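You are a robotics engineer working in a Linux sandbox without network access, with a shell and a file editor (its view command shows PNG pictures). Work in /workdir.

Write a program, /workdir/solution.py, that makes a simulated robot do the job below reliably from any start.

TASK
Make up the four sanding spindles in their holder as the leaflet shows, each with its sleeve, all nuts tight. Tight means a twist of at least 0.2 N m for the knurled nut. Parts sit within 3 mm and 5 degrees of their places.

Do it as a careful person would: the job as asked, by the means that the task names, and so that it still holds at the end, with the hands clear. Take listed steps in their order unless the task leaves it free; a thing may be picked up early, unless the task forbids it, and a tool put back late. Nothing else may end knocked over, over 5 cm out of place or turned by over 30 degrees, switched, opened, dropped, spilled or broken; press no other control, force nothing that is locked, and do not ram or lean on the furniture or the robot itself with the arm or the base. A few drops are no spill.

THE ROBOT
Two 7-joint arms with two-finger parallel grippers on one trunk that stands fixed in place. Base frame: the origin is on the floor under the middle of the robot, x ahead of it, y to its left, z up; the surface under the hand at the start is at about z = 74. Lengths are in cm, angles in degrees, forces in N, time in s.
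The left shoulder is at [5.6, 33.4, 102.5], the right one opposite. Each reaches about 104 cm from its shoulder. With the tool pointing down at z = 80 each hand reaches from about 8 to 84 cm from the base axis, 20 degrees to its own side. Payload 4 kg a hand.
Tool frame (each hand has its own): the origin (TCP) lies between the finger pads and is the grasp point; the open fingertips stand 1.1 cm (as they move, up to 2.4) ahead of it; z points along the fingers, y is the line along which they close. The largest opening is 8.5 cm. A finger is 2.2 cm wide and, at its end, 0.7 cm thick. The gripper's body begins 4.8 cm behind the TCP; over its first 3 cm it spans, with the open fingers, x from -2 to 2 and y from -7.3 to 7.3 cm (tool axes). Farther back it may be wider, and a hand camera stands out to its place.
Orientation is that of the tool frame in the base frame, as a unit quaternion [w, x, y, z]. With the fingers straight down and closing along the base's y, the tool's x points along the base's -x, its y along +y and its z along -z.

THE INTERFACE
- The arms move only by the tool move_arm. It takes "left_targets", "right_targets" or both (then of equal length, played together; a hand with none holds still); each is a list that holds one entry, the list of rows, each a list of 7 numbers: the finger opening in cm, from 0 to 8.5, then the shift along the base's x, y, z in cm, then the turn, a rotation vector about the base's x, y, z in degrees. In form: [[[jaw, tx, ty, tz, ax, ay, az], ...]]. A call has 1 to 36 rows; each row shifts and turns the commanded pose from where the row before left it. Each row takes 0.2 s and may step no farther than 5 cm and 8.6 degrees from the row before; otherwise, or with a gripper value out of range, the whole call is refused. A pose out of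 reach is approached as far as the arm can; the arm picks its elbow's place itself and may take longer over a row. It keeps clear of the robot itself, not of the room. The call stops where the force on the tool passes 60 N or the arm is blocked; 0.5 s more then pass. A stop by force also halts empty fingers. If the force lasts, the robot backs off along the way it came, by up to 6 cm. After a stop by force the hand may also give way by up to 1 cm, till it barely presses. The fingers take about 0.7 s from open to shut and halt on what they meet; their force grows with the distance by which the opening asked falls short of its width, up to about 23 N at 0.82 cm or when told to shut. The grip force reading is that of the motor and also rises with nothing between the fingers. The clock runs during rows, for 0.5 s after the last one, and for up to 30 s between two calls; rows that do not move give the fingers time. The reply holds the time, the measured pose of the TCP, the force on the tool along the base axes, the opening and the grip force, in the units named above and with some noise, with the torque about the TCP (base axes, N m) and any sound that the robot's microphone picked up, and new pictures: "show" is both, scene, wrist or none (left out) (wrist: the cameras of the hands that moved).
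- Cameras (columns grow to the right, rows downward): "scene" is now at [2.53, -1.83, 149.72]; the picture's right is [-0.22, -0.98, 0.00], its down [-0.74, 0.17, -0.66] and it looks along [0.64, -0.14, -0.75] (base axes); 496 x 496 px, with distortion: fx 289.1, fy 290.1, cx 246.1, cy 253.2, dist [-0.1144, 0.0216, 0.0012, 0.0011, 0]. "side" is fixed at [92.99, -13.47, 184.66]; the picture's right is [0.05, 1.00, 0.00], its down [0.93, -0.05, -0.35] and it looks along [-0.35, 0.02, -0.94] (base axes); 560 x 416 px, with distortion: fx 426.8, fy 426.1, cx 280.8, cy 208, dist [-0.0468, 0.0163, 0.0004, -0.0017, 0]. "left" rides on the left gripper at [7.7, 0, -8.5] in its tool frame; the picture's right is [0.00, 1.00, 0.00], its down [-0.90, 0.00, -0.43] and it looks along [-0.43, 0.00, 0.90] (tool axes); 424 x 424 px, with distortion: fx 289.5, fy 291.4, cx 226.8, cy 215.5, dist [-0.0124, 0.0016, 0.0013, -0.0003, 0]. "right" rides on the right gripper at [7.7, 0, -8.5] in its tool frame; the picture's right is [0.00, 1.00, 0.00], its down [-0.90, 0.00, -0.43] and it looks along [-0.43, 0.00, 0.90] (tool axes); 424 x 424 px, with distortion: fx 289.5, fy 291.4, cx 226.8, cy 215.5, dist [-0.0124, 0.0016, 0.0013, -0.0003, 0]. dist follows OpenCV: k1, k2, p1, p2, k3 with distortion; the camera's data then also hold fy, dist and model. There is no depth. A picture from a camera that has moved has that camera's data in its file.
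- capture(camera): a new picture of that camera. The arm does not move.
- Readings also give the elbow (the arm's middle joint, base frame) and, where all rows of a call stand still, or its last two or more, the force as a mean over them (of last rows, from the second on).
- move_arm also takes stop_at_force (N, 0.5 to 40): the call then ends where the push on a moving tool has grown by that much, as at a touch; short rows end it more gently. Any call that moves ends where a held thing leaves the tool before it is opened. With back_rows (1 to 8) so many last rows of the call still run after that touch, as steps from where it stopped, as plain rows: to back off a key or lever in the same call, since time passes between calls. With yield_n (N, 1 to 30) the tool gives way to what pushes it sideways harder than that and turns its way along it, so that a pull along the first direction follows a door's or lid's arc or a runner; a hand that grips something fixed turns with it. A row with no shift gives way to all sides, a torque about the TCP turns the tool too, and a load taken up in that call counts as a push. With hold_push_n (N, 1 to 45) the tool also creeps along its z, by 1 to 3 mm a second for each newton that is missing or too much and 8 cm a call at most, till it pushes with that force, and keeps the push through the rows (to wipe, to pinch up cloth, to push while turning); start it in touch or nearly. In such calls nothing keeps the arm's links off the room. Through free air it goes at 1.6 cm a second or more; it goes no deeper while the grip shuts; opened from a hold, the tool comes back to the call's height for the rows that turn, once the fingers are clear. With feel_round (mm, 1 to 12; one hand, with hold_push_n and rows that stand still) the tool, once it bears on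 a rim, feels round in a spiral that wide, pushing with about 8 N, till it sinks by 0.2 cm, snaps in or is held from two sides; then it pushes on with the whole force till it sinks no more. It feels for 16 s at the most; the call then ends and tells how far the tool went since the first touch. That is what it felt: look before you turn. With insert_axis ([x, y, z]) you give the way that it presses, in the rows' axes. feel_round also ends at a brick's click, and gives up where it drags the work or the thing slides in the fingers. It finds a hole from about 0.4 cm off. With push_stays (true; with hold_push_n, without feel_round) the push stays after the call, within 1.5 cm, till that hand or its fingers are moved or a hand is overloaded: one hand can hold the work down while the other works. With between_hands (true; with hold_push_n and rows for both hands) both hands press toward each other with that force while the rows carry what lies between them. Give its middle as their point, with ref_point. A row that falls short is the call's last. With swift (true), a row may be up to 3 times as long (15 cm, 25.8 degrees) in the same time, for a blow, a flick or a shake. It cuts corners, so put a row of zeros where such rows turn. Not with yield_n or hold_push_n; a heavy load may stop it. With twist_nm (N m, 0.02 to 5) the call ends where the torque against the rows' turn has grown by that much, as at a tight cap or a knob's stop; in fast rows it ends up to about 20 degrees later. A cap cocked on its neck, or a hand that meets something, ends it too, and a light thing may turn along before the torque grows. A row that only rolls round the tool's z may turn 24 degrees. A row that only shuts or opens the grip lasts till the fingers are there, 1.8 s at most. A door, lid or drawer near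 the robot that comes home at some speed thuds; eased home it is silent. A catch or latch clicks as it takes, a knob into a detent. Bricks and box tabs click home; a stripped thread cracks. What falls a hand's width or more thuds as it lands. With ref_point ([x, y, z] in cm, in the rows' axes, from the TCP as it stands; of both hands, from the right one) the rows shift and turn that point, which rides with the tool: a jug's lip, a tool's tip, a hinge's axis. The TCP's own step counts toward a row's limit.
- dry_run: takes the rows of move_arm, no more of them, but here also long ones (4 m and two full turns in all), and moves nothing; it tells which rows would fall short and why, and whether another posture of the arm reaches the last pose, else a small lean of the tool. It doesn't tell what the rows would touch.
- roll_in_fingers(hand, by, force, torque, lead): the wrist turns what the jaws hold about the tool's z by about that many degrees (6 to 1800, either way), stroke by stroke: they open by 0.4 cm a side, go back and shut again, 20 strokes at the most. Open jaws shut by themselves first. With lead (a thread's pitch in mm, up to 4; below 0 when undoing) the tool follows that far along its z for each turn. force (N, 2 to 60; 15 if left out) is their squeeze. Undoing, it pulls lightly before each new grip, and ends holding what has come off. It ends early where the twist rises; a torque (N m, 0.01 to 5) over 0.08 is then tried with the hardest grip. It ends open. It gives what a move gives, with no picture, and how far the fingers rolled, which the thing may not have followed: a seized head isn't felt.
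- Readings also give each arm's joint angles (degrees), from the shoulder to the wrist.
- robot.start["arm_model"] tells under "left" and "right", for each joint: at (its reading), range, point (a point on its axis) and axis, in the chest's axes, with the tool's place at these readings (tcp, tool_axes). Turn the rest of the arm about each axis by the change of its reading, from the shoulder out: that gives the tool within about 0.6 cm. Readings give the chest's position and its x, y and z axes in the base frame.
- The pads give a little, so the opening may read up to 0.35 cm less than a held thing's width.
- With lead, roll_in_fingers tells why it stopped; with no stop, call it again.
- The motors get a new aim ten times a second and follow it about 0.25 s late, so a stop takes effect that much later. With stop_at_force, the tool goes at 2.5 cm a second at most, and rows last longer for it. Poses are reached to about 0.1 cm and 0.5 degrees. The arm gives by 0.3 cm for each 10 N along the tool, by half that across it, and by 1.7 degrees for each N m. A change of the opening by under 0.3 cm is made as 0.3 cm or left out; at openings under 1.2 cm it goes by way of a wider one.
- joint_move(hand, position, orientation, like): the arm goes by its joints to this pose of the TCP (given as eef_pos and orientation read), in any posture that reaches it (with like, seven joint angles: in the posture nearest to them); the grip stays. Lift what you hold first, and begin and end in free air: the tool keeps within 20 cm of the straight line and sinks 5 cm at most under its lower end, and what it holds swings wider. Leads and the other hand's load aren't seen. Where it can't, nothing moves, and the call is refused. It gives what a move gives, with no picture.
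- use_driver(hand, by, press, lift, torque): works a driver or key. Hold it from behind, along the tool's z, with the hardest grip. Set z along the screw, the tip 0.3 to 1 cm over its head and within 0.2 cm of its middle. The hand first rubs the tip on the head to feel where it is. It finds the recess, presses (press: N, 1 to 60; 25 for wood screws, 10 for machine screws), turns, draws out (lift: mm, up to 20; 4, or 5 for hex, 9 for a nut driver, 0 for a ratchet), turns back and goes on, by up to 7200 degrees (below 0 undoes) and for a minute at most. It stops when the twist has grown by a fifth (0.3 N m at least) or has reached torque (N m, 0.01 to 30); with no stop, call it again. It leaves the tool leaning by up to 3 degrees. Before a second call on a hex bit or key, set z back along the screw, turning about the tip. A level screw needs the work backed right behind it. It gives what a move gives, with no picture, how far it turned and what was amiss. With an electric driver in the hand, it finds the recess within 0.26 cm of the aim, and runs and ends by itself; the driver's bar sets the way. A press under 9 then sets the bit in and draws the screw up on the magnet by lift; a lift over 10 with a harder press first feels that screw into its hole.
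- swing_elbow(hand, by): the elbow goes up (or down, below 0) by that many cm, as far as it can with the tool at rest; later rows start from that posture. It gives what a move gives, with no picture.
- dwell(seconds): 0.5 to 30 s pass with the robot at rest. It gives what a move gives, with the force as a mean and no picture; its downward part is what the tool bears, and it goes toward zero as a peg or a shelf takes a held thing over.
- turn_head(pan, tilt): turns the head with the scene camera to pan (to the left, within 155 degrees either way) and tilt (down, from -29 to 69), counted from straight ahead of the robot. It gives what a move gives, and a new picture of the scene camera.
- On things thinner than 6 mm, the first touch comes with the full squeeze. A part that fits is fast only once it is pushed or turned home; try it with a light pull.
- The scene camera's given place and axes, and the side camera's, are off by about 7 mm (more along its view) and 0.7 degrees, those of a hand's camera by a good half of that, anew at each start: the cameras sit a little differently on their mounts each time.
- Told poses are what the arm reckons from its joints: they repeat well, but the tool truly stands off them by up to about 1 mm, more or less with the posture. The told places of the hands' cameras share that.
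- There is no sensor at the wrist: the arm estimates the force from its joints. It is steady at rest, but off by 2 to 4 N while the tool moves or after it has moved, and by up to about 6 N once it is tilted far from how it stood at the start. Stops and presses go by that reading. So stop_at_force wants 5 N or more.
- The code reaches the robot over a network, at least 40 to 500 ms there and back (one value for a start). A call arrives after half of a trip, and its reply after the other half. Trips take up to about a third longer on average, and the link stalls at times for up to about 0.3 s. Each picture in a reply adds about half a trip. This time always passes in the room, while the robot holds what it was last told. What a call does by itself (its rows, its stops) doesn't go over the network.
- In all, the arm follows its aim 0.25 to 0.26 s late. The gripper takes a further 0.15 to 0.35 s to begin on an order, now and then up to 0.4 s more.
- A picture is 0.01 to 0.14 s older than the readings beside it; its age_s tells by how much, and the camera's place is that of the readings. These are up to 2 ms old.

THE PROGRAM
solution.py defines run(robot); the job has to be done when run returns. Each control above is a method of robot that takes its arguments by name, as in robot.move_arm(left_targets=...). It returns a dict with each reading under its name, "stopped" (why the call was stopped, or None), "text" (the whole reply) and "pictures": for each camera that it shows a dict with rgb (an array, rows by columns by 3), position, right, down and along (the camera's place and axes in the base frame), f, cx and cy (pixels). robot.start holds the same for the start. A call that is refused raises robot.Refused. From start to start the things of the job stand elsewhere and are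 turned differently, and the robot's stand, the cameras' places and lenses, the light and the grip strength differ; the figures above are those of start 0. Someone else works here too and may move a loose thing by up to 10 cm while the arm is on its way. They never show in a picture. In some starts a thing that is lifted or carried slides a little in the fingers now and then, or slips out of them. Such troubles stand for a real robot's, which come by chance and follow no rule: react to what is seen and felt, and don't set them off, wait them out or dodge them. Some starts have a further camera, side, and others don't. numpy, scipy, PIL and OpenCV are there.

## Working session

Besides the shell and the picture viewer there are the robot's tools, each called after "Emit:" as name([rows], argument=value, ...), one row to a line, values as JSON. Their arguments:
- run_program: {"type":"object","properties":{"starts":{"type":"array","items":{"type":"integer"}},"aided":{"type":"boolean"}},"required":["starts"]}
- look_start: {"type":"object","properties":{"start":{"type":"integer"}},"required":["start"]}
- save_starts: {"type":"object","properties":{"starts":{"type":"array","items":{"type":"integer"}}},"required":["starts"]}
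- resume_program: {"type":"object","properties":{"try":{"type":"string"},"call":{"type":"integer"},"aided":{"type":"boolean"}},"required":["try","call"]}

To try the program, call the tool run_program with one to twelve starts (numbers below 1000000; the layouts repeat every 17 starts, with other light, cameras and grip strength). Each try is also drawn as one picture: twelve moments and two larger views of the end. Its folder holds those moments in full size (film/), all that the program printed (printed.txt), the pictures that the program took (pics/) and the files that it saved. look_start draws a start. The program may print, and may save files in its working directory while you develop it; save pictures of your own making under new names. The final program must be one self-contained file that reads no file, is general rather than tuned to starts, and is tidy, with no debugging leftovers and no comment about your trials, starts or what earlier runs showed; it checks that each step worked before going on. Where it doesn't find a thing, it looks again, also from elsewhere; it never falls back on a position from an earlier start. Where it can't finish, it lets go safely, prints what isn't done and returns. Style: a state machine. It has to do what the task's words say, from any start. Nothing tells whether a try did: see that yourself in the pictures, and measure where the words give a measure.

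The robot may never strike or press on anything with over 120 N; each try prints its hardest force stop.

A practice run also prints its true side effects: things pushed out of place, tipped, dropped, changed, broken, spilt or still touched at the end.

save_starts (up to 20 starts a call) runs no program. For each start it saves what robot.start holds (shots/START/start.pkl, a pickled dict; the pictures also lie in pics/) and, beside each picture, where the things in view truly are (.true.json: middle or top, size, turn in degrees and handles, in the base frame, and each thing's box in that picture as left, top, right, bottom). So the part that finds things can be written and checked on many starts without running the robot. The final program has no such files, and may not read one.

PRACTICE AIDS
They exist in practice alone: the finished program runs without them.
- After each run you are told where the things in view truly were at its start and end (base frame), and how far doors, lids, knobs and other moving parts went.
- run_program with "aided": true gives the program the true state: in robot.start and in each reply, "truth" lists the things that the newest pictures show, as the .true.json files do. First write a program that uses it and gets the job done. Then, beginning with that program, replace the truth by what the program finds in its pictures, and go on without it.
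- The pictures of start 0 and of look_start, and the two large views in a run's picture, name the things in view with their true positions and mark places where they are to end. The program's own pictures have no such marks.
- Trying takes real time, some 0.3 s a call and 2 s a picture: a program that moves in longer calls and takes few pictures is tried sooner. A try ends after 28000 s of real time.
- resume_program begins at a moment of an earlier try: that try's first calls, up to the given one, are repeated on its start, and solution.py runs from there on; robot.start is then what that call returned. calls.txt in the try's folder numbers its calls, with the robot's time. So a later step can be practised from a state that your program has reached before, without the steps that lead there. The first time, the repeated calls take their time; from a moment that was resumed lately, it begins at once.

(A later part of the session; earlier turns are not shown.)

View /workdir/dev/mend.png

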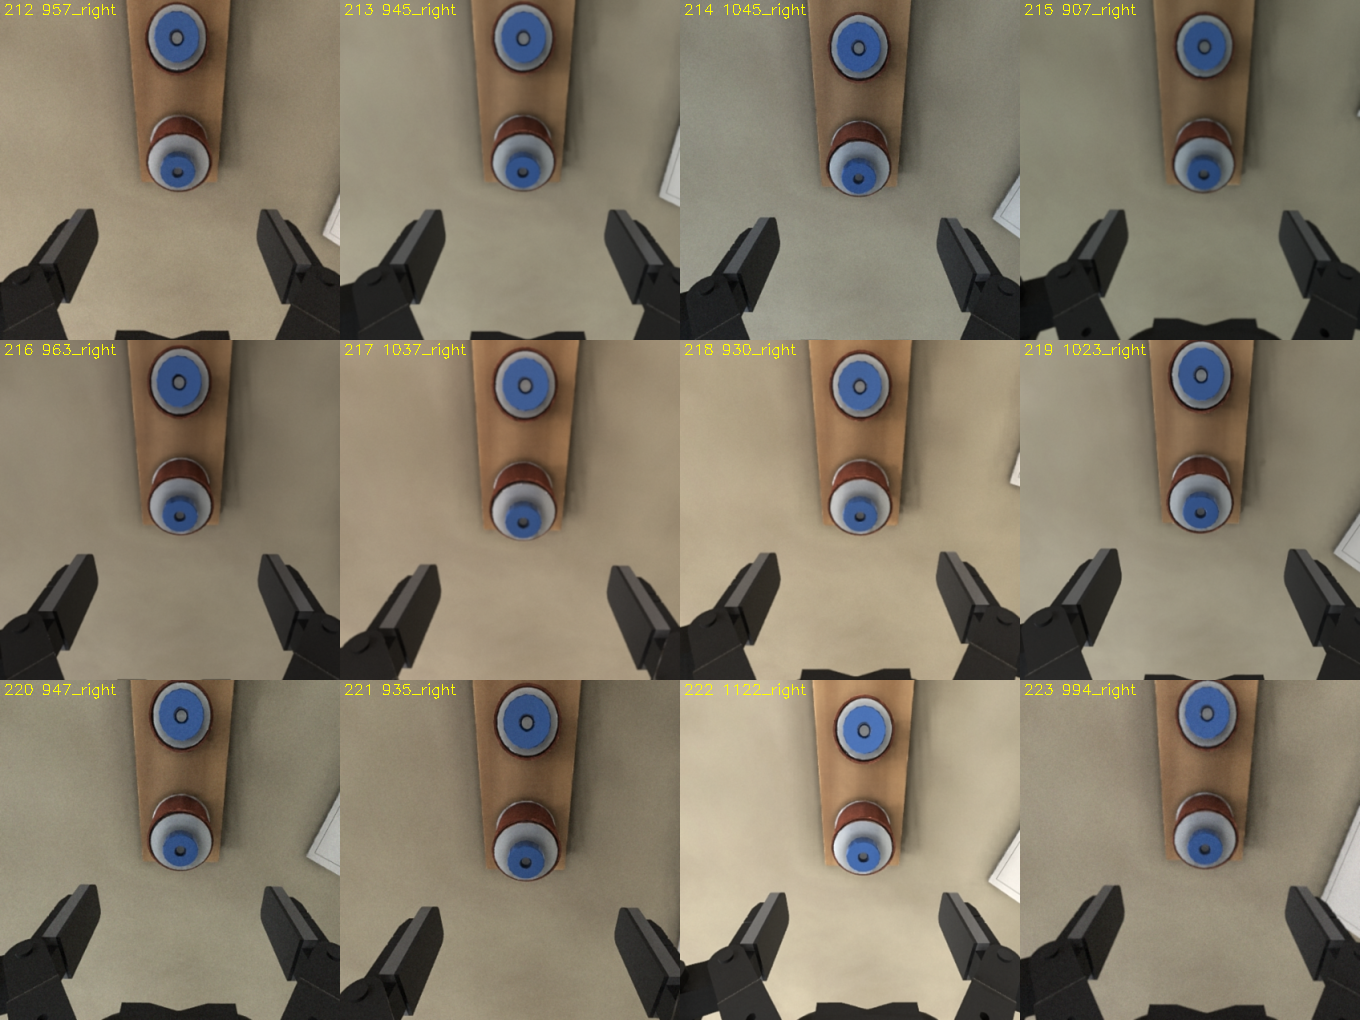

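View /workdir/dev/ma.png

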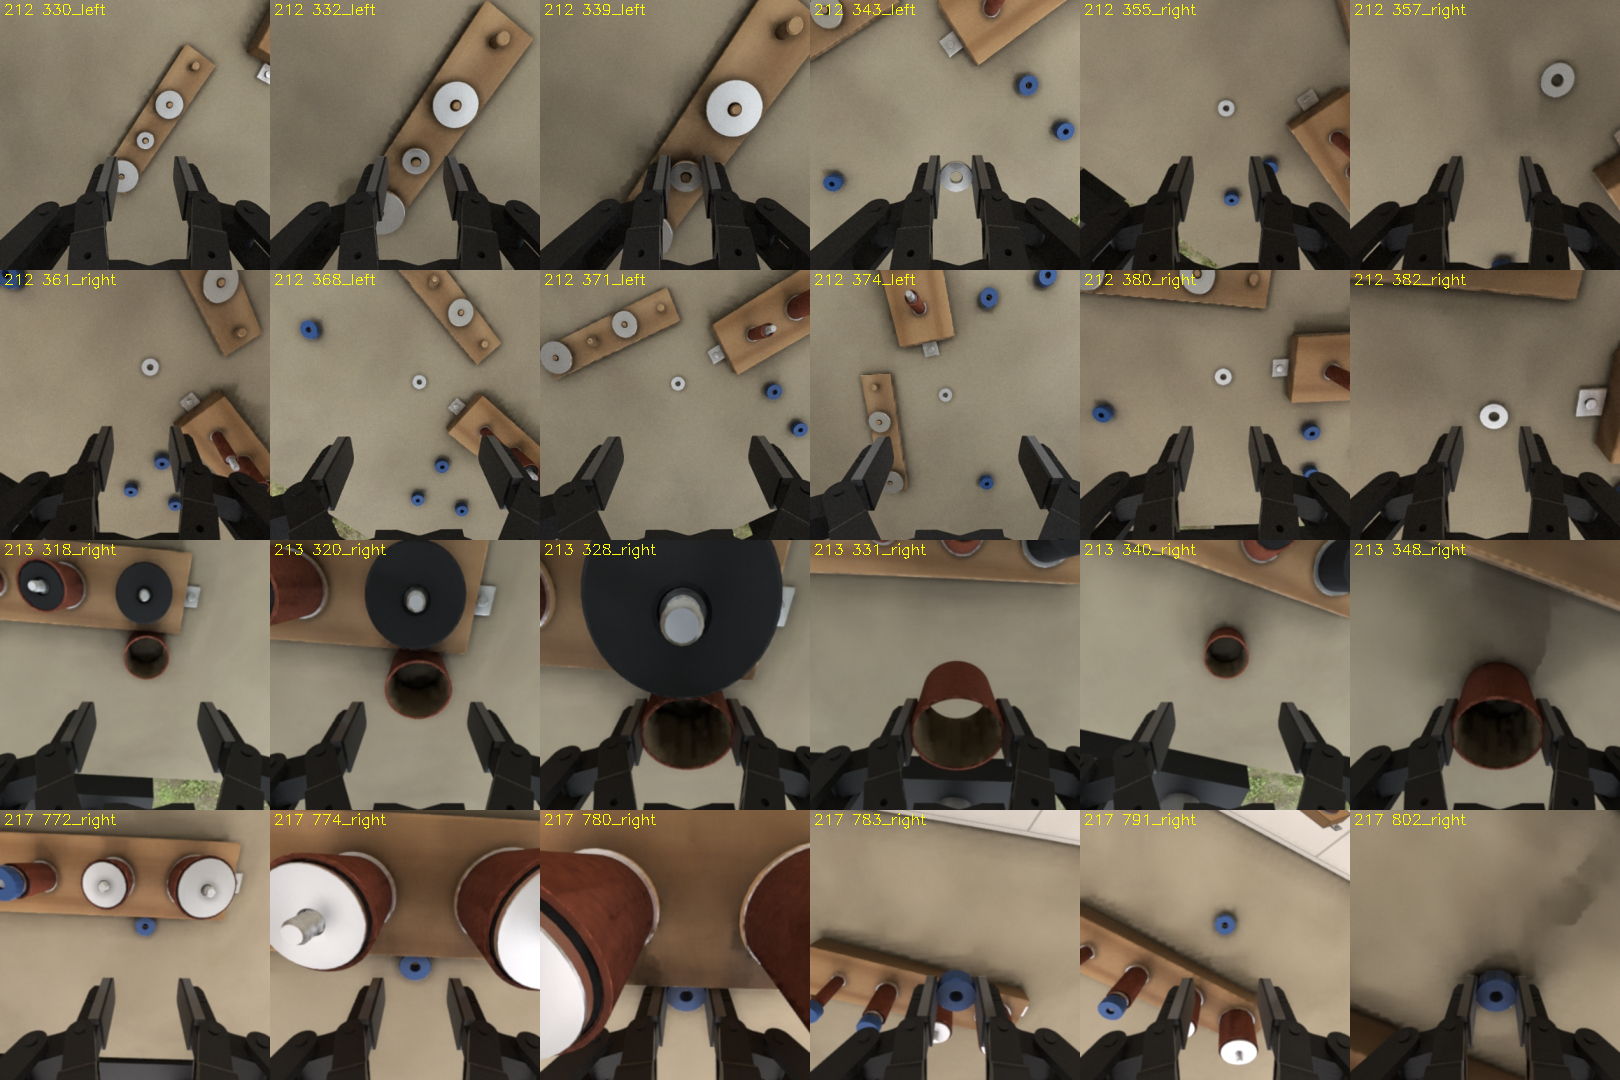

